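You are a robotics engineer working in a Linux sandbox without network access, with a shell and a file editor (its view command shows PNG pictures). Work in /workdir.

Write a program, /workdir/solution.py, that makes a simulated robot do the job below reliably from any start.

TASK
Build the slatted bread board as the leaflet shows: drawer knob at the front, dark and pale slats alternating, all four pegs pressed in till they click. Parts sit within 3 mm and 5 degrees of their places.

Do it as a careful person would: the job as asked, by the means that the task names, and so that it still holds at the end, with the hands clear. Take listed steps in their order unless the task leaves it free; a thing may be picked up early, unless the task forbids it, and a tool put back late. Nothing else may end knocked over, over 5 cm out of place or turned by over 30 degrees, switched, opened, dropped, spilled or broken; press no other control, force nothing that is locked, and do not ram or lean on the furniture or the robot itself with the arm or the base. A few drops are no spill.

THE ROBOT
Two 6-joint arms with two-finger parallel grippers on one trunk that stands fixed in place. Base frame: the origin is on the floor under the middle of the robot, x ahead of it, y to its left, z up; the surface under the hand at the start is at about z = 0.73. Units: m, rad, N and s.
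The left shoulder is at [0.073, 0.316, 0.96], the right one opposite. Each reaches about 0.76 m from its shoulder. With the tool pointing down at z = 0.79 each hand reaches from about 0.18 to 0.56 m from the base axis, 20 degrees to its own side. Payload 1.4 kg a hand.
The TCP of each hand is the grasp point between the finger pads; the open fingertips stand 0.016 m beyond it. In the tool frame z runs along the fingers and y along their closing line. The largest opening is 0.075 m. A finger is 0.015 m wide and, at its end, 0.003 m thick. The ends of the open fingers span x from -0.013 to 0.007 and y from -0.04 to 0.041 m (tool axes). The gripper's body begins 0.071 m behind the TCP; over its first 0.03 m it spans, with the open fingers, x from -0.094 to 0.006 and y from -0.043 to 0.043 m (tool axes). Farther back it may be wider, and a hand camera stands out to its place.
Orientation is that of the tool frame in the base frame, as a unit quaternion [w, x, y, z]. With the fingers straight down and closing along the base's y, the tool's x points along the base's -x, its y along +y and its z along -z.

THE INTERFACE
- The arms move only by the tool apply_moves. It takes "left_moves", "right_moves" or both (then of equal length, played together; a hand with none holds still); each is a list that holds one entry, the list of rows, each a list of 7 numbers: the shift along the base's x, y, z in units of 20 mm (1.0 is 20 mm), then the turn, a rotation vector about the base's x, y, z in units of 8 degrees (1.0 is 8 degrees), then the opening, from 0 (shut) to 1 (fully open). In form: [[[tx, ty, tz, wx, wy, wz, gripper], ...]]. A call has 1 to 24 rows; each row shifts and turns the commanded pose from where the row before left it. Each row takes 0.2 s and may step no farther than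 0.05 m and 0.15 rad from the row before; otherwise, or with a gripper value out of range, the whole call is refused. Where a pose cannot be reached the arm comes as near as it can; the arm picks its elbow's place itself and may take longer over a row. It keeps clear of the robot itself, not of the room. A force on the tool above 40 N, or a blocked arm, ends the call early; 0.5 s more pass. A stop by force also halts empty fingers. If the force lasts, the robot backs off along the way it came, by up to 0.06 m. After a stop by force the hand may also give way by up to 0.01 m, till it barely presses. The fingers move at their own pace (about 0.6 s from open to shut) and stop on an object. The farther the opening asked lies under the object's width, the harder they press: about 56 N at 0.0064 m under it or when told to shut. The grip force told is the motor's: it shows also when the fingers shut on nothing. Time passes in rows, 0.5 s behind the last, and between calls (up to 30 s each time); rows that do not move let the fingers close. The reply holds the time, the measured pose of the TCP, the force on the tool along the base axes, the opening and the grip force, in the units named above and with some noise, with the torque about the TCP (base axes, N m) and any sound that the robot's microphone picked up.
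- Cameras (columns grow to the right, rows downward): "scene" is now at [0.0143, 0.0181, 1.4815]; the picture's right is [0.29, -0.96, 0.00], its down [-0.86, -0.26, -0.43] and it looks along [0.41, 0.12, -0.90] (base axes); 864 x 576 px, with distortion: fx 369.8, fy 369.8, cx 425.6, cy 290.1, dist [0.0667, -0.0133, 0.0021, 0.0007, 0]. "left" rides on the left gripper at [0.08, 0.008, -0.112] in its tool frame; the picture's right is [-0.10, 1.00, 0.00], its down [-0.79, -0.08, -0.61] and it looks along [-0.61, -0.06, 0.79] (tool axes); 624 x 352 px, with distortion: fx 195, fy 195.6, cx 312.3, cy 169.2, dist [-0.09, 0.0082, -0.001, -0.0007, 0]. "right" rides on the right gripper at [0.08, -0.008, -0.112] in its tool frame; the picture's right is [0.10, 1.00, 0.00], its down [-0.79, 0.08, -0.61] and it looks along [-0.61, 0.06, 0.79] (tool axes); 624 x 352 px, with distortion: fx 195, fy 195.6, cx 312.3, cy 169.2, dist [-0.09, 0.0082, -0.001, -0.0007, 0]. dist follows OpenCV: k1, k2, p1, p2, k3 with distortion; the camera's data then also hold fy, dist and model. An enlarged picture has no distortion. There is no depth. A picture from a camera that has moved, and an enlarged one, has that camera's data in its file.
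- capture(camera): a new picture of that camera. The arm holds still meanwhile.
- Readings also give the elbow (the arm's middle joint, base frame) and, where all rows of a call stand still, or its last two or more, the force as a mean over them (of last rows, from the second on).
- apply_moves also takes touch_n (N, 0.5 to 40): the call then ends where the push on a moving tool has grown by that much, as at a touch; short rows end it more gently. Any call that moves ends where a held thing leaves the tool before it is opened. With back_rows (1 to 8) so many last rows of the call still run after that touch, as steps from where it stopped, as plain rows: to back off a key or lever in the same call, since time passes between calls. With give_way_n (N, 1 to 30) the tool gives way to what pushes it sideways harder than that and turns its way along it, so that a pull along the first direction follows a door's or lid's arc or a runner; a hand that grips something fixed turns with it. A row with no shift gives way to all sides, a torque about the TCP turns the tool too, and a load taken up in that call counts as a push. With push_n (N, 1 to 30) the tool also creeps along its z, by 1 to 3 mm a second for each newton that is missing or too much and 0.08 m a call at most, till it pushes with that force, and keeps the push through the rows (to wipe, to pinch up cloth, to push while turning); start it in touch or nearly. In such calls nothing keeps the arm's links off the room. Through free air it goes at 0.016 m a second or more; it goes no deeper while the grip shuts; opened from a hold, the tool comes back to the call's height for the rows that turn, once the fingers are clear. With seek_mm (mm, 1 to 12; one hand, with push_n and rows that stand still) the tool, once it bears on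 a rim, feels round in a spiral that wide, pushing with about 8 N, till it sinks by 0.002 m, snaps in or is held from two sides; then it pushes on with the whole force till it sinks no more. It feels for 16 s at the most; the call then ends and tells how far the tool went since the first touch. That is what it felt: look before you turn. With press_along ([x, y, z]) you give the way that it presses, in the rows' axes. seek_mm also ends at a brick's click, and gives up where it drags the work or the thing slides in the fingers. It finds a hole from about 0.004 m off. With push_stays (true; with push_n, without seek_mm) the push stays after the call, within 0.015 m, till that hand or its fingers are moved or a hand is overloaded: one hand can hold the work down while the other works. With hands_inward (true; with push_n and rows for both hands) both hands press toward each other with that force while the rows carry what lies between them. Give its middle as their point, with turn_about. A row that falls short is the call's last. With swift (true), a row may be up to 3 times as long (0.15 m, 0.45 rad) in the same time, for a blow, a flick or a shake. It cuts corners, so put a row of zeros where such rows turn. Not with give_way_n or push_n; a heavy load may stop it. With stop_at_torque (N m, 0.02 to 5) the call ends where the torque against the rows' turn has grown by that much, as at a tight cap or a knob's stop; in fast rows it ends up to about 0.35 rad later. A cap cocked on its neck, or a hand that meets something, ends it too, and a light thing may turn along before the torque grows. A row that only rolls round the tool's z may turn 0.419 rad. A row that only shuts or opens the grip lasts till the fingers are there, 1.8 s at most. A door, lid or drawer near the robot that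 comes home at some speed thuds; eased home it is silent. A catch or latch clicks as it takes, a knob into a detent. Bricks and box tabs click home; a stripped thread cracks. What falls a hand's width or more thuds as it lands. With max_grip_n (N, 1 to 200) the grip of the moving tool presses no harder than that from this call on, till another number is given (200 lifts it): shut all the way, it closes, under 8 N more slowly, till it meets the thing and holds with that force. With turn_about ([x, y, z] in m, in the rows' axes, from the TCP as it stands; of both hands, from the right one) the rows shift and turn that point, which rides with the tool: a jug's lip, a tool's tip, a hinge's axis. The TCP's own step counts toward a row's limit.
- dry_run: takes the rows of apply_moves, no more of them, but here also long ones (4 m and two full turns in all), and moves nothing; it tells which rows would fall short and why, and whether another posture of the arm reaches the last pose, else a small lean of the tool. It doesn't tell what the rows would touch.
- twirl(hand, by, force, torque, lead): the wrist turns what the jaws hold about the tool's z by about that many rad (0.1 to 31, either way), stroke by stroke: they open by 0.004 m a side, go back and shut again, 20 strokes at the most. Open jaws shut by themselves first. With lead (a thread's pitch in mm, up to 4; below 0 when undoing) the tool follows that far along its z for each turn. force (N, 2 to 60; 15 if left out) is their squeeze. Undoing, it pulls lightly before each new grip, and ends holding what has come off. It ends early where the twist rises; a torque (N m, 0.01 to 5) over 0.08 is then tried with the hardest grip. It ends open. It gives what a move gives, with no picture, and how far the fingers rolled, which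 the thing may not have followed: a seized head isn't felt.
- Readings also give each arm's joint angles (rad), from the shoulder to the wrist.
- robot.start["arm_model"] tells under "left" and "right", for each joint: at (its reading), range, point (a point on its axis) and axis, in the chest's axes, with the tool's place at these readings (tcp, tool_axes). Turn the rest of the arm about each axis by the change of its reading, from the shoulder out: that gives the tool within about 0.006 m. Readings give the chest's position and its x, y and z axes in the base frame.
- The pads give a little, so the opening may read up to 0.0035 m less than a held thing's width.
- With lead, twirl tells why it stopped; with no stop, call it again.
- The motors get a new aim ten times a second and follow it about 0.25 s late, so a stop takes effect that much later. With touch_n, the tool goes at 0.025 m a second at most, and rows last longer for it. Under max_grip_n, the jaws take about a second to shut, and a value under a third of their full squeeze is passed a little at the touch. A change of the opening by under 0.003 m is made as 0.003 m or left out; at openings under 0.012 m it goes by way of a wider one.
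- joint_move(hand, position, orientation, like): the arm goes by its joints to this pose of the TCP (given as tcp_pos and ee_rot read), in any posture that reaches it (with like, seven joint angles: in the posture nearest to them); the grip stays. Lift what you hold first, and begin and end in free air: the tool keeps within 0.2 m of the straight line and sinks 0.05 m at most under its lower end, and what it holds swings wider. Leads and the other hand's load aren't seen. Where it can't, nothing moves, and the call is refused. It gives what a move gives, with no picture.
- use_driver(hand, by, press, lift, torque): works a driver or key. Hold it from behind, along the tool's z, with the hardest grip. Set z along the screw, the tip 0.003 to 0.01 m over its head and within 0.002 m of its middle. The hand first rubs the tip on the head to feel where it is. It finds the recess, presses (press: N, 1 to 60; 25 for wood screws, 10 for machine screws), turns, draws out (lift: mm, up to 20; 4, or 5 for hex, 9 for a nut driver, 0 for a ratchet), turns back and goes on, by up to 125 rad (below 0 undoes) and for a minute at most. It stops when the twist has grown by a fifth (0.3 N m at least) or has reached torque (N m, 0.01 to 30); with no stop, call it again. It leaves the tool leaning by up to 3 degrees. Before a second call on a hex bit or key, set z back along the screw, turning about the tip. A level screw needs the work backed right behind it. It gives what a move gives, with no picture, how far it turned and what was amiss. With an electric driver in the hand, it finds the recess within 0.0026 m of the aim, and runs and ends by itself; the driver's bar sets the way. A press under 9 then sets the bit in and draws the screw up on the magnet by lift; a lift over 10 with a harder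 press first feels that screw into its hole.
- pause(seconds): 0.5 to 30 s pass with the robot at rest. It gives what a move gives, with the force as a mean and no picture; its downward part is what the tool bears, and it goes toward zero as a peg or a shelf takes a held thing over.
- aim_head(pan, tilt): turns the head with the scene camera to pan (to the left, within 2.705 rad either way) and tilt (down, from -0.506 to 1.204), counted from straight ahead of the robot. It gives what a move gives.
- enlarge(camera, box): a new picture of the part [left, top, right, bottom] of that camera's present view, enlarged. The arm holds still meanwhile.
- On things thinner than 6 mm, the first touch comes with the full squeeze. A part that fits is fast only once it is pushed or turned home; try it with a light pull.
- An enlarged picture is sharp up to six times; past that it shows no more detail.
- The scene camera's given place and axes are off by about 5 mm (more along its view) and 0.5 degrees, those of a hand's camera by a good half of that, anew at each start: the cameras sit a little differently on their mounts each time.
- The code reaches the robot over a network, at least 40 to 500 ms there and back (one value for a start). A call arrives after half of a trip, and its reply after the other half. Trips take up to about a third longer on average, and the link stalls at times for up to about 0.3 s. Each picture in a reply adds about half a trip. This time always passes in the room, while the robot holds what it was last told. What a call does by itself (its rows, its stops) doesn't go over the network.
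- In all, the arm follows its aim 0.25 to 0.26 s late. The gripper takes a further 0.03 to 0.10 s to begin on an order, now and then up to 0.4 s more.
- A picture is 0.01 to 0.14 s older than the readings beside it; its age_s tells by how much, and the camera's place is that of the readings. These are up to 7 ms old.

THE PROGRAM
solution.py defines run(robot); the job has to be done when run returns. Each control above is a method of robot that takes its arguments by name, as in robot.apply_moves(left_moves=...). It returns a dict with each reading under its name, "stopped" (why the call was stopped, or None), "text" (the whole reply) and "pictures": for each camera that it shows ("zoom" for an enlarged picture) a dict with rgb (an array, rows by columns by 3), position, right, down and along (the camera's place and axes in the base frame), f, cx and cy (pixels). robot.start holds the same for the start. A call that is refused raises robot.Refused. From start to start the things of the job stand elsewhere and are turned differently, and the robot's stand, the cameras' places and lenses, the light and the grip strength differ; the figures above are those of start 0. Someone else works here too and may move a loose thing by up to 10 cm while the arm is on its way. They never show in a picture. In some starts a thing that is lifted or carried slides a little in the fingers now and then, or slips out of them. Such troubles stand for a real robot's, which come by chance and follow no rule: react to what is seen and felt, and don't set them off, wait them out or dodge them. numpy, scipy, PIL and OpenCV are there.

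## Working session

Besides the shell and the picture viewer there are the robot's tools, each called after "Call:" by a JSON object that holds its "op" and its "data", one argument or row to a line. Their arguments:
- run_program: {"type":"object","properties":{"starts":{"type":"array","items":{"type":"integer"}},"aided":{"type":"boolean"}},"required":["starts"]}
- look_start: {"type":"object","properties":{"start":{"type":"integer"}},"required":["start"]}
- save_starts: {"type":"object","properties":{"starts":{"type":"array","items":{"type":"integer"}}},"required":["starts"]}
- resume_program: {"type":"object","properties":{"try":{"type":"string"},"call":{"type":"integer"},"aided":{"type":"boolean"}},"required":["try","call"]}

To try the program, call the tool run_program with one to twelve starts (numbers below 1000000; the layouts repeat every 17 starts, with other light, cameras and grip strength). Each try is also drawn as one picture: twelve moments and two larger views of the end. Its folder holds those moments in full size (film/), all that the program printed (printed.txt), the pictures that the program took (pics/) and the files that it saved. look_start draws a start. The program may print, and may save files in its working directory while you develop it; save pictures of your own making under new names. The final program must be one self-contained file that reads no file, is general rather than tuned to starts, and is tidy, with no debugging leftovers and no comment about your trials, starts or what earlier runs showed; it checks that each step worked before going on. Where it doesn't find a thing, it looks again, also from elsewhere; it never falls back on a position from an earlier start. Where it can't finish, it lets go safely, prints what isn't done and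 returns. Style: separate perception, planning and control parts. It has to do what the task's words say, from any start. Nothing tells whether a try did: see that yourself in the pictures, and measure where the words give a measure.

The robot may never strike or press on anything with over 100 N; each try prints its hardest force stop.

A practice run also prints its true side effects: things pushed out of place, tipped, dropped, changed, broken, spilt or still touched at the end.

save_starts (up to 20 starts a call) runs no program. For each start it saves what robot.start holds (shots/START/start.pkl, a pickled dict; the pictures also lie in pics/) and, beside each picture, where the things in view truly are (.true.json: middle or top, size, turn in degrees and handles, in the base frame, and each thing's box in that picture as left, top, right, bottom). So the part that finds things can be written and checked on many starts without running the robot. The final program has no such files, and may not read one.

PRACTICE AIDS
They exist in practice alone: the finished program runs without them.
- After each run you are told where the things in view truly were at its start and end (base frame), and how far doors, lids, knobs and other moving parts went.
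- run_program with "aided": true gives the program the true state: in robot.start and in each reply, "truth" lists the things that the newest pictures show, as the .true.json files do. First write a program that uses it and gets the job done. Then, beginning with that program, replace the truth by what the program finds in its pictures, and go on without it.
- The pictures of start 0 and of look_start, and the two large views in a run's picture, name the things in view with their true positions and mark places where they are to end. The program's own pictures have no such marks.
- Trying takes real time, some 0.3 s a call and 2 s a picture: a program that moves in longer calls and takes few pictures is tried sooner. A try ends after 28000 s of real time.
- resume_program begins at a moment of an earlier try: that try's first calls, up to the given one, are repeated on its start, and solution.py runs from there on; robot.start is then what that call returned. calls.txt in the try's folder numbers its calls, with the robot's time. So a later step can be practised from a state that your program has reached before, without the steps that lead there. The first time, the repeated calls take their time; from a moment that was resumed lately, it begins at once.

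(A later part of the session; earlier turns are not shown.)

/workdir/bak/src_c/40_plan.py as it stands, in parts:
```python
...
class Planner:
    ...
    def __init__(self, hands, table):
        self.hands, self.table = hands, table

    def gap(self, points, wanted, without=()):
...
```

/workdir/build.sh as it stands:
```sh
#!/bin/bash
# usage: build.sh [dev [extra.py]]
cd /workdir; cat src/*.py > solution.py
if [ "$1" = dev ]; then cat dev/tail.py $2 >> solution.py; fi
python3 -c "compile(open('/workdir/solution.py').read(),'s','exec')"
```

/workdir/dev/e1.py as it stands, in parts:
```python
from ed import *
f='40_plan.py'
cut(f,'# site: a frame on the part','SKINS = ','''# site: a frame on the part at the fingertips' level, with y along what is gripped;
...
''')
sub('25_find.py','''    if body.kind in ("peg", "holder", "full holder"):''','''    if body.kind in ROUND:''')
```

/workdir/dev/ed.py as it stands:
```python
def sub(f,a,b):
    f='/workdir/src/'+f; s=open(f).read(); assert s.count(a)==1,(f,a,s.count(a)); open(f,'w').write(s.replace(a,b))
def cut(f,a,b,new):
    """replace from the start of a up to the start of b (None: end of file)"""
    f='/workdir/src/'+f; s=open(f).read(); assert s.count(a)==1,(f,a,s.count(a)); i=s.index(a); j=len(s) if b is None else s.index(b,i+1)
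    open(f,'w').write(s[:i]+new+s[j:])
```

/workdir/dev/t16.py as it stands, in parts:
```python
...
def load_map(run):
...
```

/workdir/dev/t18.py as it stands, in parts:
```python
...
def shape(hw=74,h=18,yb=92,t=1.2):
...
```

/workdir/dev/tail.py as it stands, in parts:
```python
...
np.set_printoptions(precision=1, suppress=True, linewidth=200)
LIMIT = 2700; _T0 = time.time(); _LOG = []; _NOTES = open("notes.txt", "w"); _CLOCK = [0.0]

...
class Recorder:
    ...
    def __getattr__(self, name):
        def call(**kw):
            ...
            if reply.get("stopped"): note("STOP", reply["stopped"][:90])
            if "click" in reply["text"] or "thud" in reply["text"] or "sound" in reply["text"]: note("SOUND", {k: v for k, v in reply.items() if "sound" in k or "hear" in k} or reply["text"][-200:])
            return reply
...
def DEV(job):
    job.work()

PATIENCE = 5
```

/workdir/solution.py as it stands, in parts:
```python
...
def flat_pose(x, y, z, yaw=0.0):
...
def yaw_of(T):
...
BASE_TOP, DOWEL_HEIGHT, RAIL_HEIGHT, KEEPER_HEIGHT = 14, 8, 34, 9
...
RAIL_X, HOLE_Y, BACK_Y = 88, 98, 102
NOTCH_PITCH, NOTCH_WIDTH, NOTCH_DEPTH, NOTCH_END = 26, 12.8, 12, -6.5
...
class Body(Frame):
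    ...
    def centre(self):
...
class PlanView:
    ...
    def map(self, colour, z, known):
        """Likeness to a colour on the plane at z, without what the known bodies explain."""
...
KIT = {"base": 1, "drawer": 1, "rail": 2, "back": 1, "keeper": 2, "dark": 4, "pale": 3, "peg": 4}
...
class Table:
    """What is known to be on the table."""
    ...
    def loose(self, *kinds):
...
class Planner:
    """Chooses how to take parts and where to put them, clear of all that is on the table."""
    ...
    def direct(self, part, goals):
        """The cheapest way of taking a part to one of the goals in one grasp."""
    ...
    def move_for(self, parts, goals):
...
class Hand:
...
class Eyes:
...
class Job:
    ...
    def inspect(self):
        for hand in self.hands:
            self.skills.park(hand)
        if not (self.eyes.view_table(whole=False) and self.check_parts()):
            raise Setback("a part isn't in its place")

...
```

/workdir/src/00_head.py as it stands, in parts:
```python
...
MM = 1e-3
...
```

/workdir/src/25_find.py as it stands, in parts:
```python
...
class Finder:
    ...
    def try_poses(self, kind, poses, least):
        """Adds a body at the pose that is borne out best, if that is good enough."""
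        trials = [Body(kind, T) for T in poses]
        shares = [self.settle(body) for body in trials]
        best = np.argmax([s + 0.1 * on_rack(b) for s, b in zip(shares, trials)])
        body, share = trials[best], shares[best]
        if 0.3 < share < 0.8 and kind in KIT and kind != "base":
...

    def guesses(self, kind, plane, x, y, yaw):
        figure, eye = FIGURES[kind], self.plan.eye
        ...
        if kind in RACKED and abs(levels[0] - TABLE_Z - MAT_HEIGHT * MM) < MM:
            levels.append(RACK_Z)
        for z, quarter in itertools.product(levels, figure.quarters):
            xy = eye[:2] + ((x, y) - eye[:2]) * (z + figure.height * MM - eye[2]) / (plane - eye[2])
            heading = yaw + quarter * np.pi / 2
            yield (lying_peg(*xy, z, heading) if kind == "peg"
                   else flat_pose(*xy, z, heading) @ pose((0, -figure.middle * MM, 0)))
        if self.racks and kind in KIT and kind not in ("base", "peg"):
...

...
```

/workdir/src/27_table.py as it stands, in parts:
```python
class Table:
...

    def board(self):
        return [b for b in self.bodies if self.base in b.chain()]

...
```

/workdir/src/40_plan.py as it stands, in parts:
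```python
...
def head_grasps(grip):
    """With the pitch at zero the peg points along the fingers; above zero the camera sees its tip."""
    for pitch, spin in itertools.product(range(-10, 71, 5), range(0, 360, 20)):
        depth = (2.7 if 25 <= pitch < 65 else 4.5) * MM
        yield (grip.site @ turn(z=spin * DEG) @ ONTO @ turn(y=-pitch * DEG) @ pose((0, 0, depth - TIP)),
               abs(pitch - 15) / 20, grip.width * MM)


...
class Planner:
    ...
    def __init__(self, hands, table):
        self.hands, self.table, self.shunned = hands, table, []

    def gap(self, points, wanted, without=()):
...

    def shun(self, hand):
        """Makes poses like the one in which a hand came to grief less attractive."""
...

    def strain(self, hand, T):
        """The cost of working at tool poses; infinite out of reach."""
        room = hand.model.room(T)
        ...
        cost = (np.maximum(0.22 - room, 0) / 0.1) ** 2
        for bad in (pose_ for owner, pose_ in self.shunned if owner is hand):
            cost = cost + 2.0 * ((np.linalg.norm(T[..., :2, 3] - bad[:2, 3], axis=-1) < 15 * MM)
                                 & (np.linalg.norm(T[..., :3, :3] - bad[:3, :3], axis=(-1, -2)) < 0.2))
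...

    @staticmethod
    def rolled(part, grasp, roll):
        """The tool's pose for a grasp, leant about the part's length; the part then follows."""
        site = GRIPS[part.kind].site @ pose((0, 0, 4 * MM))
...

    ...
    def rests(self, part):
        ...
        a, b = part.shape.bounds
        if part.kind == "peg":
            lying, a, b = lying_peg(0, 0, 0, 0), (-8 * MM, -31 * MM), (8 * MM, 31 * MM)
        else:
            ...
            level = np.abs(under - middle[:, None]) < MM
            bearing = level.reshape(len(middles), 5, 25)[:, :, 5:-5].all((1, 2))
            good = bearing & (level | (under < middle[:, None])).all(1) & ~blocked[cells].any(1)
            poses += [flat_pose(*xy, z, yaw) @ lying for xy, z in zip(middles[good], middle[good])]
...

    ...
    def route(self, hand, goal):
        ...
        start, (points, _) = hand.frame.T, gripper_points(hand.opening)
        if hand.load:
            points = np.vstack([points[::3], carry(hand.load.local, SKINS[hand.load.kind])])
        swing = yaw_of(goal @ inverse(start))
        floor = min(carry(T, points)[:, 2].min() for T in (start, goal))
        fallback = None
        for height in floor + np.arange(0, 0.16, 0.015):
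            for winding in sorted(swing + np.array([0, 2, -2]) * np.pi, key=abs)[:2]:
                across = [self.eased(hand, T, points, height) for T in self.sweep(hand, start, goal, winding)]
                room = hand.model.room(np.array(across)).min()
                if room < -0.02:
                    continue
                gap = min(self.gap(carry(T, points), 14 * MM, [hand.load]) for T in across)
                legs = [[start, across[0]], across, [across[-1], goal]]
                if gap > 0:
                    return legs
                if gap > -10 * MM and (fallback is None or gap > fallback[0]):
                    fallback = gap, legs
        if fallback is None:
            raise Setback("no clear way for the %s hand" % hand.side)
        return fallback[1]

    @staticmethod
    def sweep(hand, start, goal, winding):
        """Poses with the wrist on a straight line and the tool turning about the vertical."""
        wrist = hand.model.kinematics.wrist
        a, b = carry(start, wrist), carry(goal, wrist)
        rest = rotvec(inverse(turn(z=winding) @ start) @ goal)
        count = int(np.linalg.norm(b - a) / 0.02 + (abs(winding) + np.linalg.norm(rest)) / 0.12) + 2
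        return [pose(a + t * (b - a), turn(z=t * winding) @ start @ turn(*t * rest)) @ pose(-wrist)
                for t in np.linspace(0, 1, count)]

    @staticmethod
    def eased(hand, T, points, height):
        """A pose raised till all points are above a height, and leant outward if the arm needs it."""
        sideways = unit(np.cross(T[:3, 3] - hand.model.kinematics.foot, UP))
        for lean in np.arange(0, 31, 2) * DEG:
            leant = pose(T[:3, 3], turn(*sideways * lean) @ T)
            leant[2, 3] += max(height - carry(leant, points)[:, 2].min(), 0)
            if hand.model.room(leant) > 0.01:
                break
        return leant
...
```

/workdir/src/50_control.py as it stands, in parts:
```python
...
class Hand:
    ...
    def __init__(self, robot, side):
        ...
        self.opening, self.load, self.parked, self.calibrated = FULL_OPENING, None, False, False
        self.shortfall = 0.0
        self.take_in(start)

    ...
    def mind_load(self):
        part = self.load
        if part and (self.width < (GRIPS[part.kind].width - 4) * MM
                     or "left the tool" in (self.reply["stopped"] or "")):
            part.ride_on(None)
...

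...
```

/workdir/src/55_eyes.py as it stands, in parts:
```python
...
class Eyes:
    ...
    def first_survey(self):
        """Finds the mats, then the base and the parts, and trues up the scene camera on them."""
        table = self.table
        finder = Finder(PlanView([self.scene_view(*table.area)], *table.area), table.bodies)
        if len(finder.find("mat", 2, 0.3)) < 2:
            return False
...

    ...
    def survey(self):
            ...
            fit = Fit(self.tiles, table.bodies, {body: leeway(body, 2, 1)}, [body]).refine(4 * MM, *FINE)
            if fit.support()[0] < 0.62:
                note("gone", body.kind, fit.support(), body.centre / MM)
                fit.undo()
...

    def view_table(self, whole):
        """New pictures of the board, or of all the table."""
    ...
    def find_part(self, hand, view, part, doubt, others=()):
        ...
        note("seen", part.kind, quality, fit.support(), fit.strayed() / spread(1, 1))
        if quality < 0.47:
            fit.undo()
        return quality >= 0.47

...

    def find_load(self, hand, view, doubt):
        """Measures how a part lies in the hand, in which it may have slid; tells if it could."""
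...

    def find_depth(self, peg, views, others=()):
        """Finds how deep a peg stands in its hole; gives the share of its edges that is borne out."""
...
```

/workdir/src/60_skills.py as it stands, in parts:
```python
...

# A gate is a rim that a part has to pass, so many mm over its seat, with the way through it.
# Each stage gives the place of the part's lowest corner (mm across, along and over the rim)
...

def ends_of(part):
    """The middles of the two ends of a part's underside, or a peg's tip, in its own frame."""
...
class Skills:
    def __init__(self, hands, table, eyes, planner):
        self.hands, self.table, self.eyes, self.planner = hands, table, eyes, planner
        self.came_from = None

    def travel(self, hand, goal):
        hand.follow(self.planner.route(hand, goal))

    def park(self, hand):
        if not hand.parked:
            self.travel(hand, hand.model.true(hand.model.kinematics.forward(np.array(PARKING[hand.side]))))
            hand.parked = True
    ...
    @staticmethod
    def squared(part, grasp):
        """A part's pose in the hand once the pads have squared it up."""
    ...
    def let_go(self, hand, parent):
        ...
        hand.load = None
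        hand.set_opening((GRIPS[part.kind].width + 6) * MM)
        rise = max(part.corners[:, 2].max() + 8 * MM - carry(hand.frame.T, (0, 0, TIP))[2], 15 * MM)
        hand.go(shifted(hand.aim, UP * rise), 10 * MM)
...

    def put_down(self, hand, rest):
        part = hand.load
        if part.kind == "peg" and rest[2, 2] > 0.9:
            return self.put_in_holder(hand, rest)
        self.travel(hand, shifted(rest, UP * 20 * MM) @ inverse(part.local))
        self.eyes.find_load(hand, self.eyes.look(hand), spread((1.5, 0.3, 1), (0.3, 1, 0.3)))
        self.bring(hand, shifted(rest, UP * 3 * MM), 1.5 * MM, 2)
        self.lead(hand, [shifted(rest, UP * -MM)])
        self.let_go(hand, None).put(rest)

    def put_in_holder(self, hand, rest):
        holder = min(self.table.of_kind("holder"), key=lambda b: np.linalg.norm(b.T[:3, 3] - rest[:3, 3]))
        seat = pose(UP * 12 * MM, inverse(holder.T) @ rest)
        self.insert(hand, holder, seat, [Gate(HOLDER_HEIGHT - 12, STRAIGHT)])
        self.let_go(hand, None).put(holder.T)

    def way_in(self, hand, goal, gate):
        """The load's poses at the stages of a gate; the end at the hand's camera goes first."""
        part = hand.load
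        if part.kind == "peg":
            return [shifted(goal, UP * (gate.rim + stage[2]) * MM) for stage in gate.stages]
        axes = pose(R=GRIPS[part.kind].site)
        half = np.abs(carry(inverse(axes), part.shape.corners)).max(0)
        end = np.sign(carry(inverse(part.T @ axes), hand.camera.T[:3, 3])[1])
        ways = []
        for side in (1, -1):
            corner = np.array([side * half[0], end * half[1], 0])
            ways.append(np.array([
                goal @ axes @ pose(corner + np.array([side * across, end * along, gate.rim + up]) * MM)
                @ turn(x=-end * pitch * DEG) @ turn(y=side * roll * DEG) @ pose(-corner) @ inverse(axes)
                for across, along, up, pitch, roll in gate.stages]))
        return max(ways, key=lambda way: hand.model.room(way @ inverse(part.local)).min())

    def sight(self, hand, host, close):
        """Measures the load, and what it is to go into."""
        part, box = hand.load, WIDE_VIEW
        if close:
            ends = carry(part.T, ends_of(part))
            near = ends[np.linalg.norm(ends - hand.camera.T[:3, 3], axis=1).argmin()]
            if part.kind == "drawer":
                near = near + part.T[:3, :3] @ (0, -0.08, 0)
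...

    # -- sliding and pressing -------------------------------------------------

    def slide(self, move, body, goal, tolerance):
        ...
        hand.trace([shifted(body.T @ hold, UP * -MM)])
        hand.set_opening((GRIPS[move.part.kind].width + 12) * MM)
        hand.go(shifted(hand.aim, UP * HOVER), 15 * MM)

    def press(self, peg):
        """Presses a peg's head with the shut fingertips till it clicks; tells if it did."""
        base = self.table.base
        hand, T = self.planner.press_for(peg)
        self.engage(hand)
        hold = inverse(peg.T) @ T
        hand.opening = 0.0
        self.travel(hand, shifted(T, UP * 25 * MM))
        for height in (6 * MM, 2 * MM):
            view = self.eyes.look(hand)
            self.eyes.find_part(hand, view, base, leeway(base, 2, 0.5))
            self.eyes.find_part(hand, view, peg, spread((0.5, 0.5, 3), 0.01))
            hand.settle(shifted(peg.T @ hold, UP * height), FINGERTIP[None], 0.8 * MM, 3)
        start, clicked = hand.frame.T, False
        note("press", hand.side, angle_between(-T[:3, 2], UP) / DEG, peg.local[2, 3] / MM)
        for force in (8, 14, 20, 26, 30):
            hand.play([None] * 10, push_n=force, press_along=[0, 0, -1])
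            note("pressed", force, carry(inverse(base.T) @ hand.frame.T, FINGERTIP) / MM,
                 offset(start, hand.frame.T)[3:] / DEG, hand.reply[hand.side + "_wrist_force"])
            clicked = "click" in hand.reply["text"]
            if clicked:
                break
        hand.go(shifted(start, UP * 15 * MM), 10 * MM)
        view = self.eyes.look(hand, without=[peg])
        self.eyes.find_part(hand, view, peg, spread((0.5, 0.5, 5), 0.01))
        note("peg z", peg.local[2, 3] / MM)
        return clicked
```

```bash
cd /workdir/dev && cat > e2.py <<'E'
from ed import *
f='40_plan.py'
sub(f,'range(-10, 71, 5), range(0, 360, 20)','range(-10, 61, 5), range(0, 360, 20)')
sub(f,'''               abs(pitch - 15) / 20, grip.width * MM)''','''               abs(pitch - 15) / 20 + max(pitch - 50, 0) / 4, grip.width * MM)''')
sub(f,'''            bearing = level.reshape(len(middles), 5, 25)[:, :, 5:-5].all((1, 2))
''','''            bearing = level.reshape(len(middles), 5, 25)[:, :, overhang:25 - overhang].all((1, 2))
''')
sub(f,'''        if part.kind == "peg":
            lying, a, b = lying_peg''','''        overhang = 0 if part.kind == "peg" else 5
        if part.kind == "peg":
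            lying, a, b = lying_peg''')
cut(f,'    def shun(self','    def strain','')
sub(f,'''        """The cost of working at tool poses; infinite out of reach."""''','''        """The cost of working at tool poses: higher where a step went wrong, infinite out of reach."""''')
sub(f,'''        for bad in (pose_ for owner, pose_ in self.shunned if owner is hand):
''','''        for bad in hand.mishaps:
''')
sub(f,'''        self.hands, self.table, self.shunned = hands, table, []
''','''        self.hands, self.table = hands, table
''')
sub(f,'''    def strain(self, hand, T):''','''    @staticmethod
    def strain(hand, T):''')

f='50_control.py'
sub(f,'''        self.shortfall = 0.0
        self.take_in(start)''','''        self.load_width, self.shortfall, self.mishaps = 0.0, 0.0, []
        self.take_in(start)''')
sub(f,'''(self.width < (GRIPS[part.kind].width - 4) * MM
                     or "left the tool" in (self.reply["stopped"] or "")):''','''(self.width < self.load_width - 4 * MM or "left the tool" in (self.reply["stopped"] or "")):''')

f='55_eyes.py'
sub(f,'''        if quality < 0.47:
            fit.undo()
        return quality >= 0.47''','''        if quality < 0.38:
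            fit.undo()
        return quality >= 0.38''')
cut(f,'    def find_load','    def find_depth','''    def find_load(self, hand, view, doubt, may_have_slid=True):
        """Measures how a part lies in the hand."""
        part, hold = hand.load, Frame(PADS, hand.frame)
        part.ride_on(hold)
        best, least = PADS, 0.3
        for widened in (doubt, spread((8, 0.6, 4), (1, 7, 1)))[:1 + may_have_slid]:
            fit = self.fit(hand, view, {hold: widened}, [part])
            reach = np.clip(2.5 * widened[0] + 0.2 * widened[4], 5 * MM, 30 * MM)
            quality = fit.search(reach, 1200).refine(4 * MM, *FINE).quality(part)
            note("held", quality, fit.support(), fit.strayed() / spread(1, 1))
            if quality > least:
                best = hold.local
            fit.undo()
            if quality > 0.66:
                break
            least = max(quality + 0.15, 0.55)
        hold.local = best
        part.ride_on(hand.frame)

''')
sub(f,'''            if fit.support()[0] < 0.62:
''','''            share, count = fit.support()
            if share < 0.62 and count > 3:
''')
sub(f,'''    def view_table(self, whole):''','''    def search(self, hand):
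        """Looks for the missing parts in a picture from a hand's camera."""
        table, view = self.table, self.look(hand)
        Finder(PlanView([view], *table.area), table.bodies, table.racks).find_kit()

    def view_table(self, whole):''')
sub(f,'''        table = self.table
        finder = Finder(PlanView([self.scene_view''','''        table = self.table
        table.bodies.clear()
        finder = Finder(PlanView([self.scene_view''')

f='25_find.py'
sub(f,'''            levels.append(RACK_Z)
''','''            levels.append(RACK_Z)
        if kind == "peg":
            levels += [TABLE_Z + z * MM for z in (RAIL_TOP, KEEPER_TOP) if self.on_base((x, y))]
        elif kind in ROUND and self.on_base((x, y)):
            return
''')
sub(f,'''        trials = [Body(kind, T) for T in poses]
''','''        trials = [Body(kind, T) for T in poses]
        if not trials:
            return []
''')
sub(f,'''    def guesses(self, kind''','''    def on_base(self, xy):
        return any(b.kind == "base" and footprint_has(b, xy, 10 * MM) for b in self.bodies)

    def guesses(self, kind''')

f='60_skills.py'
cut(f,'# A gate is a rim','def ends_of','''# A gate is a rim that a part has to pass, with the way through it and the height under which
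# the part is through (both heights in mm over its seat). Each stage gives the place of the
# part's lowest corner (mm across, along and over the rim), how far the part is tipped toward
# that corner (degrees along and across) and how far it is swung about its middle. The corner
# goes in first and slides up to the walls, which then guide the rest.
Gate = namedtuple("Gate", "rim stages through")
END_FIRST = [(0, -2.5, 2, 2.5, 0, 0), (0, -2.5, -4, 2.5, 0, 0), (0, 2.5, -4, 2.5, 0, 0),
             (0, 2.5, -6, 0, 0, 0), (0, 0.5, -10, 0, 0, 0)]
SIDE_FIRST = [(-3, -4, 3, 4, 0, 0), (-3, -4, -5, 4, 0, 0), (-3, 5, -5, 4, 0, 0), (-3, 5, -7, 0, 0, 0),
              (-3, 1, -14, 0, 0, 0)]
CORNER_FIRST = [(-2.5, -2.5, 1.5, 2, 16, 0), (-2.5, -2.5, -2.5, 2, 16, 0), (-2.5, 3, -2.5, 2, 16, 0),
                (-2.5, 3, -2.5, 0, 16, 0), (3.5, 3, -3.5, 0, 16, 0), (3.5, 2.5, -4, 0, 14, 1.2),
                (3.5, 2.5, -5, 0, 11, -1.2), (3, 2, -6, 0, 7, 1.2), (3, 2, -7, 0, 3, -1.2),
                (1, 1, -8, 0, 0, 0), (0, 0, -13.5, 0, 0, 0)]
RIM_FIRST = [(-2.2, 0, 1.5, 0, 14, 0), (-2.2, 0, -3, 0, 14, 0), (3.5, 0, -3, 0, 14, 0),
             (3.5, 2, -3.5, 0, 12, 0), (3.5, -2, -4, 0, 9, 0), (2.5, 1.5, -4.5, 0, 5, 0),
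             (1.5, -1, -5, 0, 2, 0), (0, 0, -7.5, 0, 0, 0)]


def straight(depth):
    return [(0, 0, 1.5, 0, 0, 0), (0, 0, -depth, 0, 0, 0)]


PEG_SET = 30
ONTO_DOWELS = Gate(DOWEL_HEIGHT, straight(DOWEL_HEIGHT + 1.5), 2.5)
INTO_NOTCHES = Gate(NOTCH_DEPTH, CORNER_FIRST, 2.3)
GATES = {
    "rail": [ONTO_DOWELS],
    "back": [Gate(RAIL_HEIGHT, END_FIRST, RAIL_HEIGHT - 6.5), ONTO_DOWELS],
    "drawer": [Gate(RAIL_HEIGHT, SIDE_FIRST, RAIL_HEIGHT - 8), Gate(0, straight(2), 4)],
    "dark": [INTO_NOTCHES],
    "pale": [INTO_NOTCHES],
    "keeper": [Gate(0, straight(1), 4)],
    "peg": [Gate(RAIL_TOP - PEG_SET, straight(8), RAIL_TOP - PEG_SET - 4)],
}
THROUGH_KEEPER = Gate(KEEPER_TOP - PEG_SET, RIM_FIRST, KEEPER_TOP - PEG_SET - 3.8)
INTO_HOLDER = Gate(HOLDER_HEIGHT - 12, RIM_FIRST, HOLDER_HEIGHT - 12 - 3.8)

# One gate on a part's way, with the body that has the gate and the part's seat in that body's frame
Leg = namedtuple("Leg", "host seat gate")


''')
sub(f,'''        self.came_from = None

''','''
''')
cut(f,'''        if hand.load:
            self.put_down(hand, self.came_from)''','    def squared','''        if hand.load:
            self.put_down(hand, self.planner.rest_for(hand))
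        self.park(hand)

    def release(self, hand):
        """The last resort: lowers the load onto whatever is under it, and lets go."""
        part = hand.load
        others = [b for b in self.table.obstacles() if b is not part]
        points = carry(part.T, SKINS[part.kind])
        drop = (points[:, 2] - heights(others, points[:, :2])).min()
        hand.trace([shifted(hand.aim, UP * -max(drop, 0))])
        self.let_go(hand, None)

    # -- taking -------------------------------------------------------------

    def grip(self, move):
        """Looks at a part from above it, goes down round it and shuts the fingers."""
        hand, part, planner, eyes = move.hand, move.part, self.planner, self.eyes
        self.engage(hand)
        T = planner.rolled(part, move.grasp, move.roll)
        self.attempt = hand, T
        hand.opening = planner.opening_for(part, T, move.width) or move.width + LETTING_GO
        self.travel(hand, shifted(T, UP * HOVER))
        low = part.corners[:, 2].max() + 5 * MM - carry(T, (0, 0, TIP))[2]
        subject = part.chain()[-1]
        level = subject.kind == "peg" or np.abs(subject.T[2, :3]).max() > 0.9999
        for height, shift in ((low, 3), (0, 1)):
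            view = eyes.look(hand)
            doubt = leeway(subject, shift, 0.6 * shift) if level else spread(shift, 0.5 * shift)
            if not eyes.find_part(hand, view, subject, doubt, () if level else eyes.tiles):
                raise Setback("the %s isn't where it was" % part.kind)
            if height:
                eyes.mind_neighbours(hand, view)
            T = planner.rolled(part, move.grasp, move.roll)
            hand.go(shifted(T, UP * height), 12 * MM)
        hand.settle(T, PADS[None, :3, 3], 1.2 * MM, 2)
        hand.set_opening(0.0)
        note("shut", hand.width / MM, offset(T, hand.frame.T) / spread(1, 1))
        if not -3.5 * MM < hand.width - move.width < 2.5 * MM:
            raise Setback("the fingers missed the %s" % part.kind)

    def take(self, move):
        hand, part = move.hand, move.part
        self.grip(move)
        part.ride_on(hand.frame)
        part.local = self.squared(part, move.grasp)
        hand.load, hand.load_width = part, move.width
        start = hand.aim
        free = shifted(start, UP * (32 if part.kind == "peg" else 10) * MM)
        hand.follow([[start, free], [free, shifted(start, UP * HOVER)]], 14 * MM)
        doubt = spread((2, 0.6, 1.2), (1 + abs(move.roll) / 3, 1.2, 0.6))
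        self.eyes.find_load(hand, self.eyes.look(hand), doubt)

    @staticmethod
''')
sub(f,'''    @staticmethod
    @staticmethod
''','''    @staticmethod
''') if '    @staticmethod\n    @staticmethod\n' in open('/workdir/src/'+f).read() else None
sub(f,'''        self.hands, self.table, self.eyes, self.planner = hands, table, eyes, planner
''','''        self.hands, self.table, self.eyes, self.planner = hands, table, eyes, planner
        self.attempt = None
''')
sub(f,'''        hand.set_opening((GRIPS[part.kind].width + 6) * MM)
''','''        hand.set_opening(hand.load_width + LETTING_GO)
''')
cut(f,'    def put_down(self','    # -- sliding and pressing','''    def put_down(self, hand, rest):
        part = hand.load
        self.attempt = hand, rest @ inverse(part.local)
        if part.kind == "peg" and rest[2, 2] > 0.9:
            return self.put_in_holder(hand, rest)
        self.travel(hand, shifted(rest, UP * 20 * MM) @ inverse(part.local))
        view = self.eyes.look(hand)
        self.eyes.find_load(hand, view, spread((1.5, 0.3, 1), (0.3, 1, 0.3)))
        self.bring(hand, shifted(rest, UP * 3 * MM), 1.5 * MM, 2)
        self.lead(hand, [shifted(rest, UP * -MM)])
        self.let_go(hand, None).put(rest)

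    def put_in_holder(self, hand, rest):
        holder = self.table.nearest("holder", rest[:3, 3])
        self.insert(hand, [Leg(holder, pose(UP * 12 * MM, inverse(holder.T) @ rest), INTO_HOLDER)])
        self.let_go(hand, None).put(rest)

    def put_in(self, hand, seat):
        """Fits the load to the board and lets go of it."""
        part, base = hand.load, self.table.base
        self.attempt = hand, base.T @ seat @ inverse(part.local)
        legs = [Leg(base, seat, gate) for gate in GATES[part.kind]]
        if part.kind == "peg":
            keeper = self.table.nearest("keeper", (base.T @ seat)[:3, 3])
            over_hole = inverse(keeper.local) @ seat
            over_hole[:2, 3] = 0, np.sign(over_hole[1, 3]) * HOLE_Y * MM
            legs.insert(0, Leg(keeper, over_hole, THROUGH_KEEPER))
        self.insert(hand, legs)
        self.let_go(hand, base)
        part.local = seat.copy()
        if part.kind == "peg":
            self.eyes.find_depth(part, [self.eyes.look(hand, without=[part])], hand.bodies)

    def insert(self, hand, legs):
        """Brings the load through its gates to its seat, with a fresh start if it bears on a rim."""
        part = hand.load
        for attempt in range(4):
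            way = self.way_in(hand, legs[0], attempt)
            self.line_up(hand, legs[0], way)
            for leg in legs:
                if not self.pass_gate(hand, leg, way if leg is legs[0] else self.way_in(hand, leg, 0), attempt):
                    break
            else:
                if part.kind == "peg":
                    self.lead(hand, [shifted(leg.host.T @ leg.seat, UP * -MM)])
                return
            clear = (legs[0].gate.rim + 12) * MM - miss_of(part, leg.host.T @ leg.seat)[:, 2].min()
            hand.trace([shifted(hand.aim, UP * (clear + 5 * MM))], 6 * MM)
        raise Setback("the %s didn't go in" % part.kind)

    def way_in(self, hand, leg, attempt):
        """The load's poses at the stages of a gate, in the seat's frame.

        The end at the hand's camera goes first. Later attempts take another corner and a wider sweep.
        """
        part, grasp, goal = hand.load, inverse(hand.load.local), leg.host.T @ leg.seat
        stages = np.array(leg.gate.stages, float) * np.r_[np.full(2, 1.4 if attempt > 1 else 1), 1, 1, 1, 1]
        if part.kind == "peg":
            heading = np.arctan2(-grasp[0, 1], grasp[1, 1])
            corners = [(turn(z=heading + k * np.pi / 2), np.array([4 * MM, 0, 0]), 1, 1) for k in (0, 2, 1, 3)]
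        else:
            axes = pose(R=GRIPS[part.kind].site)
            half = np.abs(carry(inverse(axes), part.shape.corners)).max(0)
            end = np.sign(carry(inverse(part.T @ axes), hand.camera.T[:3, 3])[1])
            corners = [(axes, half * (side, end, 0), side, end) for side in ((1, -1) if stages[0, 4] else (1,))]
        options = []
        for k, (axes, corner, side, end) in enumerate(corners):
            way = np.array([axes @ pose(corner + np.array([side * across, end * along, leg.gate.rim + up]) * MM)
                            @ turn(x=-end * pitch * DEG) @ turn(y=side * roll * DEG) @ pose(-corner)
                            @ turn(z=swing * DEG) @ inverse(axes)
                            for across, along, up, pitch, roll, swing in stages])
            room = hand.model.room(goal @ way @ grasp).min()
            fits = room > 0 and self.planner.clear(goal @ way[len(way) // 3] @ grasp, hand.load_width, [part])
            merit = min(room, 0.15) - 0.06 * (k > 1) - 0.03 * (goal @ way[0] @ grasp)[2, 2]
            options.append((fits, merit, way))
        options.sort(key=lambda option: option[:2], reverse=True)
        return options[attempt % max(sum(option[0] for option in options), 1)][2]

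    def line_up(self, hand, leg, way):
        """Holds the load over its first gate and measures both from there."""
        part = hand.load
        T = shifted(leg.host.T @ leg.seat @ way[0], UP * 14 * MM)
        if part.kind == "dark":  # its end doesn't show against the shade of a notch
            T = T @ pose((0, np.sign(carry(inverse(part.T), hand.camera.T[:3, 3])[1]) * 18 * MM, 0))
        if np.linalg.norm(offset(part.T, T)[:3]) < 40 * MM and miss_of(part, T)[:, 2].min() > -5 * MM and (
                np.linalg.norm(offset(part.T, T)[3:]) < 35 * DEG):
            hand.go(T @ inverse(part.local), 15 * MM)
        else:
            self.travel(hand, T @ inverse(part.local))
        self.sight(hand, leg.host, False)

    def sight(self, hand, host, close):
        """Measures the load, and what it is to go into."""
        part, box = hand.load, WIDE_VIEW
        if close:
            ends = carry(part.T, ends_of(part))
            near = ends[np.linalg.norm(ends - hand.camera.T[:3, 3], axis=1).argmin()]
            if part.kind == "drawer":
                near = near + part.T[:3, :3] @ (0, -0.08, 0)
            around = np.array(list(itertools.product((-0.02, 0.02), (-0.02, 0.02), (-0.015, 0.015))))
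            box = self.eyes.close_box(hand, np.vstack([near + around, hand.frame.T[:3, 3]]))
        view = self.eyes.look(hand, box)
        for body in host.chain()[::-1]:
            doubt = leeway(body, 0.7, 0.15) if close else leeway(body, 2, 0.5)
            if not self.eyes.find_part(hand, view, body, doubt):
                raise Setback("the %s isn't where it was" % body.kind)
        shaded = close and part.kind == "dark"
        sway = 1 if part.kind == "peg" else 0.3
        self.eyes.find_load(hand, view, spread((0.4 if shaded else 1.2, 0.3, 0.8), (sway, 0.8, sway)), not shaded)

    def pass_gate(self, hand, leg, way, attempt):
        """Leads the load through a gate; at a plain one it also feels about for the opening."""
        part, (host, seat, gate) = hand.load, leg
        self.bring(hand, shifted(host.T @ seat @ way[0], UP * 2.5 * MM), 1.2 * MM, 2)
        self.sight(hand, host, True)
        way = host.T @ seat @ way
        self.bring(hand, way[0], 0.6 * MM, 3)
        note("aimed", miss_of(part, way[0]) / MM)
        self.lead(hand, way[1:], 2.5 * MM)
        through = (gate.through + 0.3 * attempt) * MM
        if self.is_below(hand, host.T @ seat, through):
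            return True
        if len(way) > 2 or not gate.rim:
            return False
        touching = shifted(way[0], UP * -4.5 * MM)
        middle = carry(touching, ends_of(part)).mean(0)
        swing = 0 if part.kind == "peg" else 1 / 0.15
        self.lead(hand, [pose(middle + radius * np.array([np.cos(a), np.sin(a), 0]))
                         @ turn(z=swing * radius * np.sin(2.5 * a)) @ pose(-middle) @ touching
                         for a, radius in zip(np.arange(36) * np.pi / 3, np.linspace(1.5, 4.5, 36) * MM)]
                  + [touching, way[-1]], 5 * MM)
        return self.is_below(hand, host.T @ seat, through)

    def is_below(self, hand, goal, height):
        """Whether the load is seen to have sunk to some height over a goal.

        The soft arm's readings hide much of a blockage, and a bar pivots between the pads:
        so it is judged by a picture, and near the grip.
        """
        part = hand.load
        note("felt", miss_of(part, goal) / MM)
        self.eyes.look(hand, bent=True)
        points = np.zeros((1, 3))
        if part.kind != "peg":
            along, gripped = GRIPS[part.kind].site[:3, 1], (inverse(part.local) @ PADS)[:3, 3]
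            points = np.array([gripped - 0.04 * along, gripped + 0.04 * along, points[0]])
        miss = carry(part.T, points) - carry(goal, points)
        note("gate", height / MM, miss / MM)
        return miss[:, 2].max() < height and np.linalg.norm(miss[:, :2], axis=1).max() < 8 * MM

''')
sub(f,'''        hand.set_opening((GRIPS[move.part.kind].width + 12) * MM)''','''        hand.set_opening(move.width + 2 * LETTING_GO)''')
cut(f,'    def press(self, peg):',None,'''    def press(self, peg):
        """Presses a peg's head with the shut fingertips till it clicks; tells if it did."""
        base = self.table.base
        hand, T = self.planner.press_for(peg)
        self.attempt = hand, T
        self.engage(hand)
        hold = inverse(peg.T) @ T
        hand.opening = 0.0
        self.travel(hand, shifted(T, UP * 25 * MM))
        for height in (8 * MM, 2 * MM):
            view = self.eyes.look(hand)
            self.eyes.find_part(hand, view, base, leeway(base, 2, 0.5))
            if self.eyes.find_depth(peg, [view], hand.bodies) < 0.4:
                raise Setback("a peg isn't where it was")
            hand.settle(shifted(peg.T @ hold, UP * height), FINGERTIP[None], 0.8 * MM, 3)
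        start, clicked = hand.frame.T, False
        note("press", hand.side, angle_between(-T[:3, 2], UP) / DEG, peg.local[2, 3] / MM)
        for force in (6, 10, 14, 18, 22, 26, 30):
            hand.play([None] * 10, push_n=force, press_along=[0, 0, -1])
            note("pressed", force, carry(inverse(base.T) @ hand.frame.T, FINGERTIP) / MM,
                 offset(start, hand.frame.T)[3:] / DEG, hand.reply[hand.side + "_wrist_force"])
            clicked = "click" in hand.reply["text"]
            if clicked:
                break
        hand.go(shifted(start, UP * 15 * MM), 10 * MM)
        self.eyes.find_depth(peg, [self.eyes.look(hand, without=[peg])], hand.bodies)
        return clicked


''')
sub('27_table.py','''    def board(self):''','''    def nearest(self, kind, point):
        return min(self.of_kind(kind), key=lambda b: np.linalg.norm(b.centre - point))

    def board(self):''')
E
python3 e2.py && grep -n "staticmethod" -A1 ../src/60_skills.py
```

```text
159:    @staticmethod
160-    def squared(part, grasp):
```

```bash
cd /workdir/dev && cat > ../src/70_job.py <<'E'
# ---------------------------------------------------------------------------
# The job
# ---------------------------------------------------------------------------

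# seats: the poses, in the base's frame, in which a part may be left at this place
Place = namedtuple("Place", "name kind seats")


def place(name, kind, xyz, yaws):
    return Place(name, kind, np.array([flat_pose(*np.array(xyz) * MM, yaw * DEG) for yaw in yaws]))


SIDES = (("right", 1), ("left", -1))
STEPS = [
    [place(side + " rail", "rail", (s * RAIL_X, 0, BASE_TOP), [90 + 90 * s]) for side, s in SIDES],
    [place("back rail", "back", (0, BACK_Y, BASE_TOP), (90, -90))],
    [place("drawer", "drawer", (0, -0.4, BASE_TOP), [0])],
    [place("dark slat %d" % (k + 4), "dark", (0, k * NOTCH_PITCH, SLAT_Z), (90, -90)) for k in (3, 1, -1, -3)],
    [place("pale slat %d" % (k + 4), "pale", (0, k * NOTCH_PITCH, SLAT_Z), (90, -90)) for k in (2, 0, -2)],
    [place(side + " keeper", "keeper", (s * RAIL_X, 0, RAIL_TOP), (0, 180)) for side, s in SIDES],
    [place("%s %s peg" % (end, side), "peg", (s * RAIL_X, e * HOLE_Y, PEG_SET), range(0, 360, 10))
     for end, e in (("back", 1), ("front", -1)) for side, s in SIDES],
]
SLIDING = {"drawer": 2.0 * MM, "keeper": 3.5 * MM}  # parts that nothing locates, and how far off they may lie
HEAD_AIMS = ((0.15, 1.1), (0.0, 1.0), (0.35, 1.0), (0.15, 1.2))
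PATIENCE, MOST_SETBACKS = 7, 40


def note(*words):
    pass


class Job:
    def __init__(self, robot):
        self.robot = robot
        self.hands = [Hand(robot, side) for side in ("left", "right")]
        self.table = Table()
        self.eyes = Eyes(robot, self.hands, self.table)
        self.planner = Planner(self.hands, self.table)
        self.skills = Skills(self.hands, self.table, self.eyes, self.planner)
        self.head_aims = itertools.cycle(HEAD_AIMS)
        self.done, self.checked, self.clicked = {}, set(), set()

    def open_places(self, step):
        return [spot for spot in step if spot.name not in self.done]

    # -- keeping track --------------------------------------------------------

    def take_stock(self):
        """Clears the hands away and brings the model of the table up to date."""
        for hand in self.hands:
            self.skills.withdraw(hand)
        if self.table.base is None:
            self.eyes.aim_head(*next(self.head_aims))
            if not self.eyes.first_survey():
                raise Setback("the mats or the base weren't found")
            return
        if not self.eyes.view_table(whole=True):
            raise Setback("the board wasn't found")
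        self.check_parts()
        self.eyes.survey()
        for spot in next(filter(None, map(self.open_places, STEPS)), ()):
            self.recognise(spot)

    def inspect(self):
        for hand in self.hands:
            self.skills.park(hand)
        if not (self.eyes.view_table(whole=False) and self.check_parts()):
            raise Setback("a part isn't in its place")

    def check_parts(self):
        """Measures the parts that are new or could have moved; those out of place count as loose again."""
        all_well = True
        for spot in itertools.chain(*STEPS):
            part = self.done.get(spot.name)
            if part is None or (spot.name in self.checked and part.kind not in ("peg", *SLIDING)):
                continue
            if self.is_seated(part, spot):
                self.checked.add(spot.name)
                continue
            all_well = False
            del self.done[spot.name]
            self.checked.discard(spot.name)
            self.clicked.discard(spot.name)
            part.ride_on(None)
        return all_well

    def is_seated(self, part, spot):
        known = spot.name in self.checked
        if part.kind == "peg":
            share = self.eyes.find_depth(part, self.eyes.tiles)
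            return share > (0.25 if known else 0.45) and part.local[2, 3] < (RAIL_TOP - 4) * MM
        before = part.local
        share = self.eyes.stray_of(part)
        if share < 0.5:
            part.local = before
            return known and share > 0.25
        seat, miss = self.nearest_seat(part, spot)
        if part.kind not in SLIDING and miss < 2.5 * MM:
            part.local = seat.copy()
        return miss < SLIDING.get(part.kind, 2.5 * MM)

    def nearest_seat(self, part, spot):
        """The seat that a part is nearest to, and how far its ends are off along any of the base's axes."""
        base = self.table.base.T
        misses = [np.abs(miss_of(part, base @ seat) @ base[:3, :3]).max() for seat in spot.seats]
        return spot.seats[np.argmin(misses)], min(misses)

    def recognise(self, spot):
        """A part that was lost on its way may have come to sit in its place."""
        table = self.table
        if spot.kind == "peg" and len(table.of_kind("peg")) < KIT["peg"]:
            peg = Body("peg", spot.seats[0], table.base)
            table.bodies.append(peg)
            if self.eyes.find_depth(peg, self.eyes.tiles) < 0.55:
                table.bodies.remove(peg)
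            elif peg.local[2, 3] < (RAIL_TOP - 4) * MM:
                self.done[spot.name] = peg
            else:
                peg.ride_on(None)
        for part in table.loose(spot.kind) if spot.kind != "peg" else ():
            if self.nearest_seat(part, spot)[1] < 1.8 * MM:
                part.ride_on(table.base)
                self.done[spot.name] = part

    # -- building ---------------------------------------------------------------

    def parts_for(self, spots):
        """The loose parts to choose from; one that lies on the board has to be cleared first."""
        table, kind = self.table, spots[0].kind
        if not table.loose(kind):
            self.skills.search(kind)
        parts = sorted(table.loose(kind), key=lambda b: b.centre[0])
        astray = [b for b in parts if footprint_has(table.base, b.centre, 10 * MM)]
        there = (table.base.T @ spots[0].seats[0])[:3, 3]
        return [min(astray, key=lambda b: np.linalg.norm(b.centre - there))] if astray else parts

    def fill(self, spots):
        """Takes a part to one of these places, or to where it can be taken better."""
        table, planner, skills = self.table, self.planner, self.skills
        parts = self.parts_for(spots)
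        if spots[0].kind in SLIDING and self.slide_home(parts[0], spots[0]):
            return
        options = [(planner.move_for(parts, table.base.T @ s.seats), s) for s in spots]
        options = [option for option in options if option[0]]
        if not options:
            raise Setback("no way was found to fit the " + spots[0].name)
        move, spot = max(options, key=lambda option: option[0].cost)
        hand, part = move.hand, move.part
        note("MOVE", spot.name, hand.side, move.cost, move.roll, move.rest is not None, "w", move.width / MM, "p", angle_between(-move.grasp[:3, 2], UP) / DEG)
        skills.take(move)
        goals = table.base.T @ spot.seats if move.rest is None else move.rest[None]
        k = planner.goal_for(hand, goals)
        if k is None:
            skills.put_down(hand, planner.rest_for(hand))
        elif move.rest is not None:
            skills.put_down(hand, move.rest)
        else:
            skills.put_in(hand, spot.seats[k])
            self.done[spot.name] = part

    def slide_home(self, part, spot):
        """Slides a part that lies flat close by its place; tells if it is such a one."""
        goal = self.table.base.T @ self.nearest_seat(part, spot)[0]
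        near = (np.abs(offset(goal, part.T)) < spread((20, 40, 2), (1.5, 1.5, 12))).all()
        move = near and self.planner.direct(part, goal[None])
        if move:
            note("SLIDE", spot.name, offset(goal, part.T) / spread(1, 1))
            self.skills.slide(move, part, goal, 0.8 * MM)
            part.ride_on(self.table.base)
            self.done[spot.name] = part
        return bool(move)

    def draw_board_near(self):
        """Slides the board toward the robot, by a rail, till both arms can work on all of it."""
        table, base = self.table, self.table.base
        mats = table.of_kind("mat")
        front = min(mat.corners[:, 0].min() for mat in mats)
        heading = np.mean([yaw_of(mat.T) for mat in mats])
        middle = np.mean([mat.T[:2, 3] for mat in mats], 0)
        x = max(0.39, front + 0.085)
        goal = flat_pose(x, middle[1] + (x - middle[0]) * np.tan(heading), TABLE_Z, heading - np.pi / 2)
        way = offset(base.T, goal)
        if abs(way[1]) < 15 * MM and abs(way[5]) < 7 * DEG:
            return
        moves = (self.planner.direct(rail, (goal @ rail.local)[None]) for rail in table.of_kind("rail"))
        move = min(filter(None, moves), key=lambda m: m.cost, default=None)
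        if move:
            note("DRAG", move.hand.side, move.cost, way / spread(1, 1))
            self.skills.slide(move, base, goal, 8 * MM)
            self.inspect()

    def build(self):
        for number, step in enumerate(STEPS):
            if all(spot.name in self.checked for spot in step):
                continue
            if number == 1 and self.open_places(step):
                self.draw_board_near()
            for _ in range(3 * len(step)):
                spots = self.open_places(step)
                if spots:
                    self.fill(spots if number == 0 else spots[:1])
            if self.open_places(step):
                raise Setback("a part couldn't be brought to its place")
            self.inspect()
        for spot in STEPS[-1]:
            if spot.name not in self.clicked and self.skills.press(self.done[spot.name]):
                self.clicked.add(spot.name)
        self.inspect()
        if len(self.clicked) < len(STEPS[-1]):
            raise Setback("a peg didn't click")

    def work(self):
        """Builds on till the board is done, or setbacks come with no progress between them."""
        best, in_a_row = 0, 0
        for _ in range(MOST_SETBACKS):
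            try:
                self.take_stock()
                self.build()
                return True
            except (Setback, self.robot.Refused) as setback:
                note("SETBACK", setback)
                self.trouble = setback
            if self.skills.attempt:
                hand, T = self.skills.attempt
                hand.mishaps.append(T)
                self.skills.attempt = None
            progress = len(self.done) + len(self.checked) + len(self.clicked)
            best, in_a_row = max(best, progress), 1 if progress > best else in_a_row + 1
            if in_a_row == PATIENCE:
                break
        return False

    def give_up(self):
        for hand in self.hands:
            for step in (self.skills.withdraw, self.skills.release, self.skills.withdraw):
                try:
                    step(hand)
                except (Setback, self.robot.Refused):
                    continue
        left = [spot.name for spot in itertools.chain(*STEPS) if spot.name not in self.checked]
        left += ["pressing the " + spot.name for spot in STEPS[-1] if spot.name not in self.clicked]
        print("Stopped, because %s. Not done: %s." % (self.trouble, ", ".join(left) or "the last check"))


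def run(robot):
    job = Job(robot)
    if job.work():
        print("The bread board is built, and all four pegs have clicked.")
    else:
        job.give_up()
E
cat > e3.py <<'E'
from ed import *
f='60_skills.py'
sub(f,'''        part = hand.load
        others = [''','''        part = hand.load
        if not part:
            return
        others = [''')
sub(f,'''    # -- taking ----''','''    def search(self, kind):
        """Looks over the table from above the mats and the board, till a loose part of a kind is found."""
        table = self.table
        places = [body.centre for body in table.of_kind("mat", "base")]
        for (x, y, _), heading in itertools.product(places, (70, -70)):
            T = flat_pose(min(x, 0.45), y, 0.9, heading * DEG) @ TOOL_DOWN
            hand = max(self.hands, key=lambda h: h.model.room(T))
            if hand.model.room(T) > 0:
                self.engage(hand)
                self.travel(hand, T)
                self.eyes.search(hand)
                if table.loose(kind):
                    return
        raise Setback("no %s was found" % kind)

    # -- taking ----''')
sub(f,'''    def park(self, hand):
        if not hand.parked:
''','''    def park(self, hand):
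        if not hand.parked:
''')
sub('70_job.py','''        self.head_aims = itertools.cycle(HEAD_AIMS)
''','''        self.head_aims, self.trouble = itertools.cycle(HEAD_AIMS), None
''')
sub('70_job.py','''            self.skills.park(hand)
        if not (self''','''            self.skills.park(hand)
        self.skills.attempt = None
        if not (self''')
E
python3 e3.py; cd ..; sed -i 's/^LIMIT = 2700/LIMIT = 4200/; s/^PATIENCE = 5/PATIENCE = 4/' dev/tail.py
python3 - <<'E'
import re
s=open('/workdir/dev/tail.py').read()
s=s.replace('''note("SOUND", {k: v for k, v in reply.items() if "sound" in k or "hear" in k} or reply["text"][-200:])''','''note("SOUND", {k: v for k, v in reply.items() if "sound" in k or "hear" in k}, [l[:120] for l in reply["text"].split("\\n") if "click" in l or "thud" in l or "sound" in l])''')
s=s.replace("    job.work()\n","    if not job.work(): job.give_up()\n")
open('/workdir/dev/tail.py','w').write(s)
E
./build.sh dev && python3 -m pyflakes solution.py 2>&1 | head; grep -n "PEG_SHORT\|came_from\|\.openings\|\.pitches" src/*.py
```

```text
python3.13: No module named pyflakes
```

```bash
cd /workdir/dev && cat > mock.py <<'E'
# Kinematic dry run of the job's logic: perfect arms, no pictures.
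from t16 import *
import lib,random
class Fake:
    Refused=KeyError
    def __init__(s,job,fail): s.job=job; s.t=0; s.calls=0; s.worst=[]; s.fail=fail
    def apply_moves(s,**kw):
        s.calls+=1
        for h in s.job.hands:
            rows=kw.get(h.side+'_moves')
            if not rows: continue
            T=h.reading.copy(); room=9; gap=9
            for r in rows[0]:
                assert np.linalg.norm(r[:3])*0.02<=0.05 and np.linalg.norm(r[3:6])*8*DEG<=0.15 and 0<=r[6]<=1,r
                T=pose(T[:3,3]+np.array(r[:3])*0.02,rotation(np.array(r[3:6])*8*DEG)@T[:3,:3]); s.t+=0.2
                room=min(room,float(h.model.room(h.model.true(T))))
                if h.opening>0 or h.load: gap=min(gap,s.job.planner.gap(carry(h.model.true(T),gripper_points(h.load_width if h.load else h.opening)[0]),0,[h.load]))
            s.t+=0.8
            if room<-0.015 or gap<-1*MM: print('    ! room %.3f gap %.1f'%(room,gap/MM),[f.name for f in traceback.extract_stack()[-8:-1]])
            w=h.opening if h.opening>0 else s.job.width
            v=rotvec(T); a=np.linalg.norm(v)
            return {h.side+'_tcp_pos':T[:3,3],h.side+'_ee_rot':np.r_[np.cos(a/2),unit(v)*np.sin(a/2)],h.side+'_width':w,'stopped':None,'text':'click' if 'push_n' in kw else '',h.side+'_wrist_force':[0,0,0]}
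import traceback
def mock(run,fail=0.0,verbose=True):
    job=load_map(run); rb=Fake(job,fail); job.width=0; job.robot=rb
    for h in job.hands:
        h.robot=rb; h.calibrated=True; h.command=h.reading
    e=job.eyes
    def look(*a,**k): rb.t+=0.7
    e.look=look; e.find_part=lambda *a:True; e.mind_neighbours=e.find_load=e.survey=e.search=lambda *a:None
    e.find_depth=lambda *a:0.9; e.view_table=lambda **k:True; e.stray_of=lambda p:0.9
    g=job.skills.grip
    def grip(m): job.width=m.width; g(m)
    job.skills.grip=grip
    ib=job.skills.is_below
    job.skills.is_below=lambda *a: ib(*a) and random.random()>=fail
    lib.note=lambda *w: print(' ',round(rb.t),*[round(x,1) if isinstance(x,float) else x for x in w]) if w[0] in ('SETBACK','SLIDE') or (verbose and w[0] in ('MOVE','DRAG')) else None
    t=time.time(); ok=job.work(); print(run,ok,'sim',round(rb.t),'calls',rb.calls,'cpu',round(time.time()-t))
    if not ok: job.give_up()
if __name__=='__main__':
    for r in sys.argv[2:]: mock(r,float(sys.argv[1]),len(sys.argv)==3)
E
python3 mock.py 0 008_start7
```

```text
  6 MOVE right rail right 7.6 0 True w 24.0 p 0.0
  28 MOVE left rail left 1.9 0 False w 24.0 p 25.0
  58 MOVE right rail left 0.9 0 False w 24.0 p 10.0
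  87 DRAG left 0.0 [  13.59 -119.01    0.01   -0.02   -0.01   -0.18]
  107 MOVE back rail left 5.5 -15 False w 16.0 p 5.0
  148 MOVE drawer right 0.2 0 False w 6.0 p 0.0
  184 MOVE dark slat 7 left 0.0 0 False w 12.0 p 0.0
  218 MOVE dark slat 5 left 0.0 0 False w 12.0 p 0.0
  255 MOVE dark slat 3 left 0.0 0 False w 12.0 p 0.0
  293 MOVE dark slat 1 left 0.5 0 False w 12.0 p 0.0
  327 MOVE pale slat 6 left 0.0 0 False w 12.0 p 0.0
  361 MOVE pale slat 4 left 0.0 0 False w 12.0 p 0.0
  398 MOVE pale slat 2 left 3.0 0 False w 12.0 p 20.0
  433 MOVE right keeper right 1.1 0 False w 24.0 p 0.0
  457 MOVE left keeper right 11.3 -14 True w 24.0 p 0.0
  479 MOVE left keeper left 0.1 0 False w 24.0 p 0.0
  510 MOVE back right peg left 0.3 0 False w 16.0 p 20.0
  542 MOVE back left peg left 0.0 0 False w 16.0 p 15.0
  572 MOVE front right peg left 9.4 0 True w 8.0 p 85.0
  593 MOVE front right peg left 1.6 0 False w 16.0 p 45.0
  630 MOVE front left peg left 9.6 0 True w 16.0 p 105.0
  655 MOVE front left peg left 1.8 0 False w 16.0 p 50.0
008_start7 True sim 748 calls 301 cpu 27
```

```bash
cd /workdir/dev && (python3 mock.py 0.4 009_start0 009_start2 009_start4 008_start12 > ../tmp/m1.txt 2>&1 &) ; python3 mock.py 0.4 009_start5 009_start10 009_start13 005_start11 > ../tmp/m2.txt 2>&1; sleep 20; cat ../tmp/m1.txt ../tmp/m2.txt | cut -c1-220
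```

```text
  764 SETBACK the peg didn't go in
009_start0 True sim 939 calls 373 cpu 23
009_start2 True sim 876 calls 349 cpu 22
  478 SETBACK the keeper didn't go in
009_start4 True sim 752 calls 310 cpu 17
  277 SETBACK the dark didn't go in
008_start12 True sim 890 calls 351 cpu 22
  368 SETBACK the dark didn't go in
009_start5 True sim 990 calls 398 cpu 23
  222 SETBACK the drawer didn't go in
009_start10 True sim 997 calls 403 cpu 28
009_start13 True sim 935 calls 364 cpu 21
  245 SETBACK no drawer was found
  283 SETBACK no drawer was found
  320 SETBACK no drawer was found
  358 SETBACK no drawer was found
  395 SETBACK no drawer was found
  433 SETBACK no drawer was found
  471 SETBACK no drawer was found
005_start11 False sim 471 calls 145 cpu 9
Stopped, because no drawer was found. Not done: drawer, dark slat 7, dark slat 5, dark slat 3, dark slat 1, pale slat 6, pale slat 4, pale slat 2, right keeper, left keeper, back right peg, back left peg, front right peg
```

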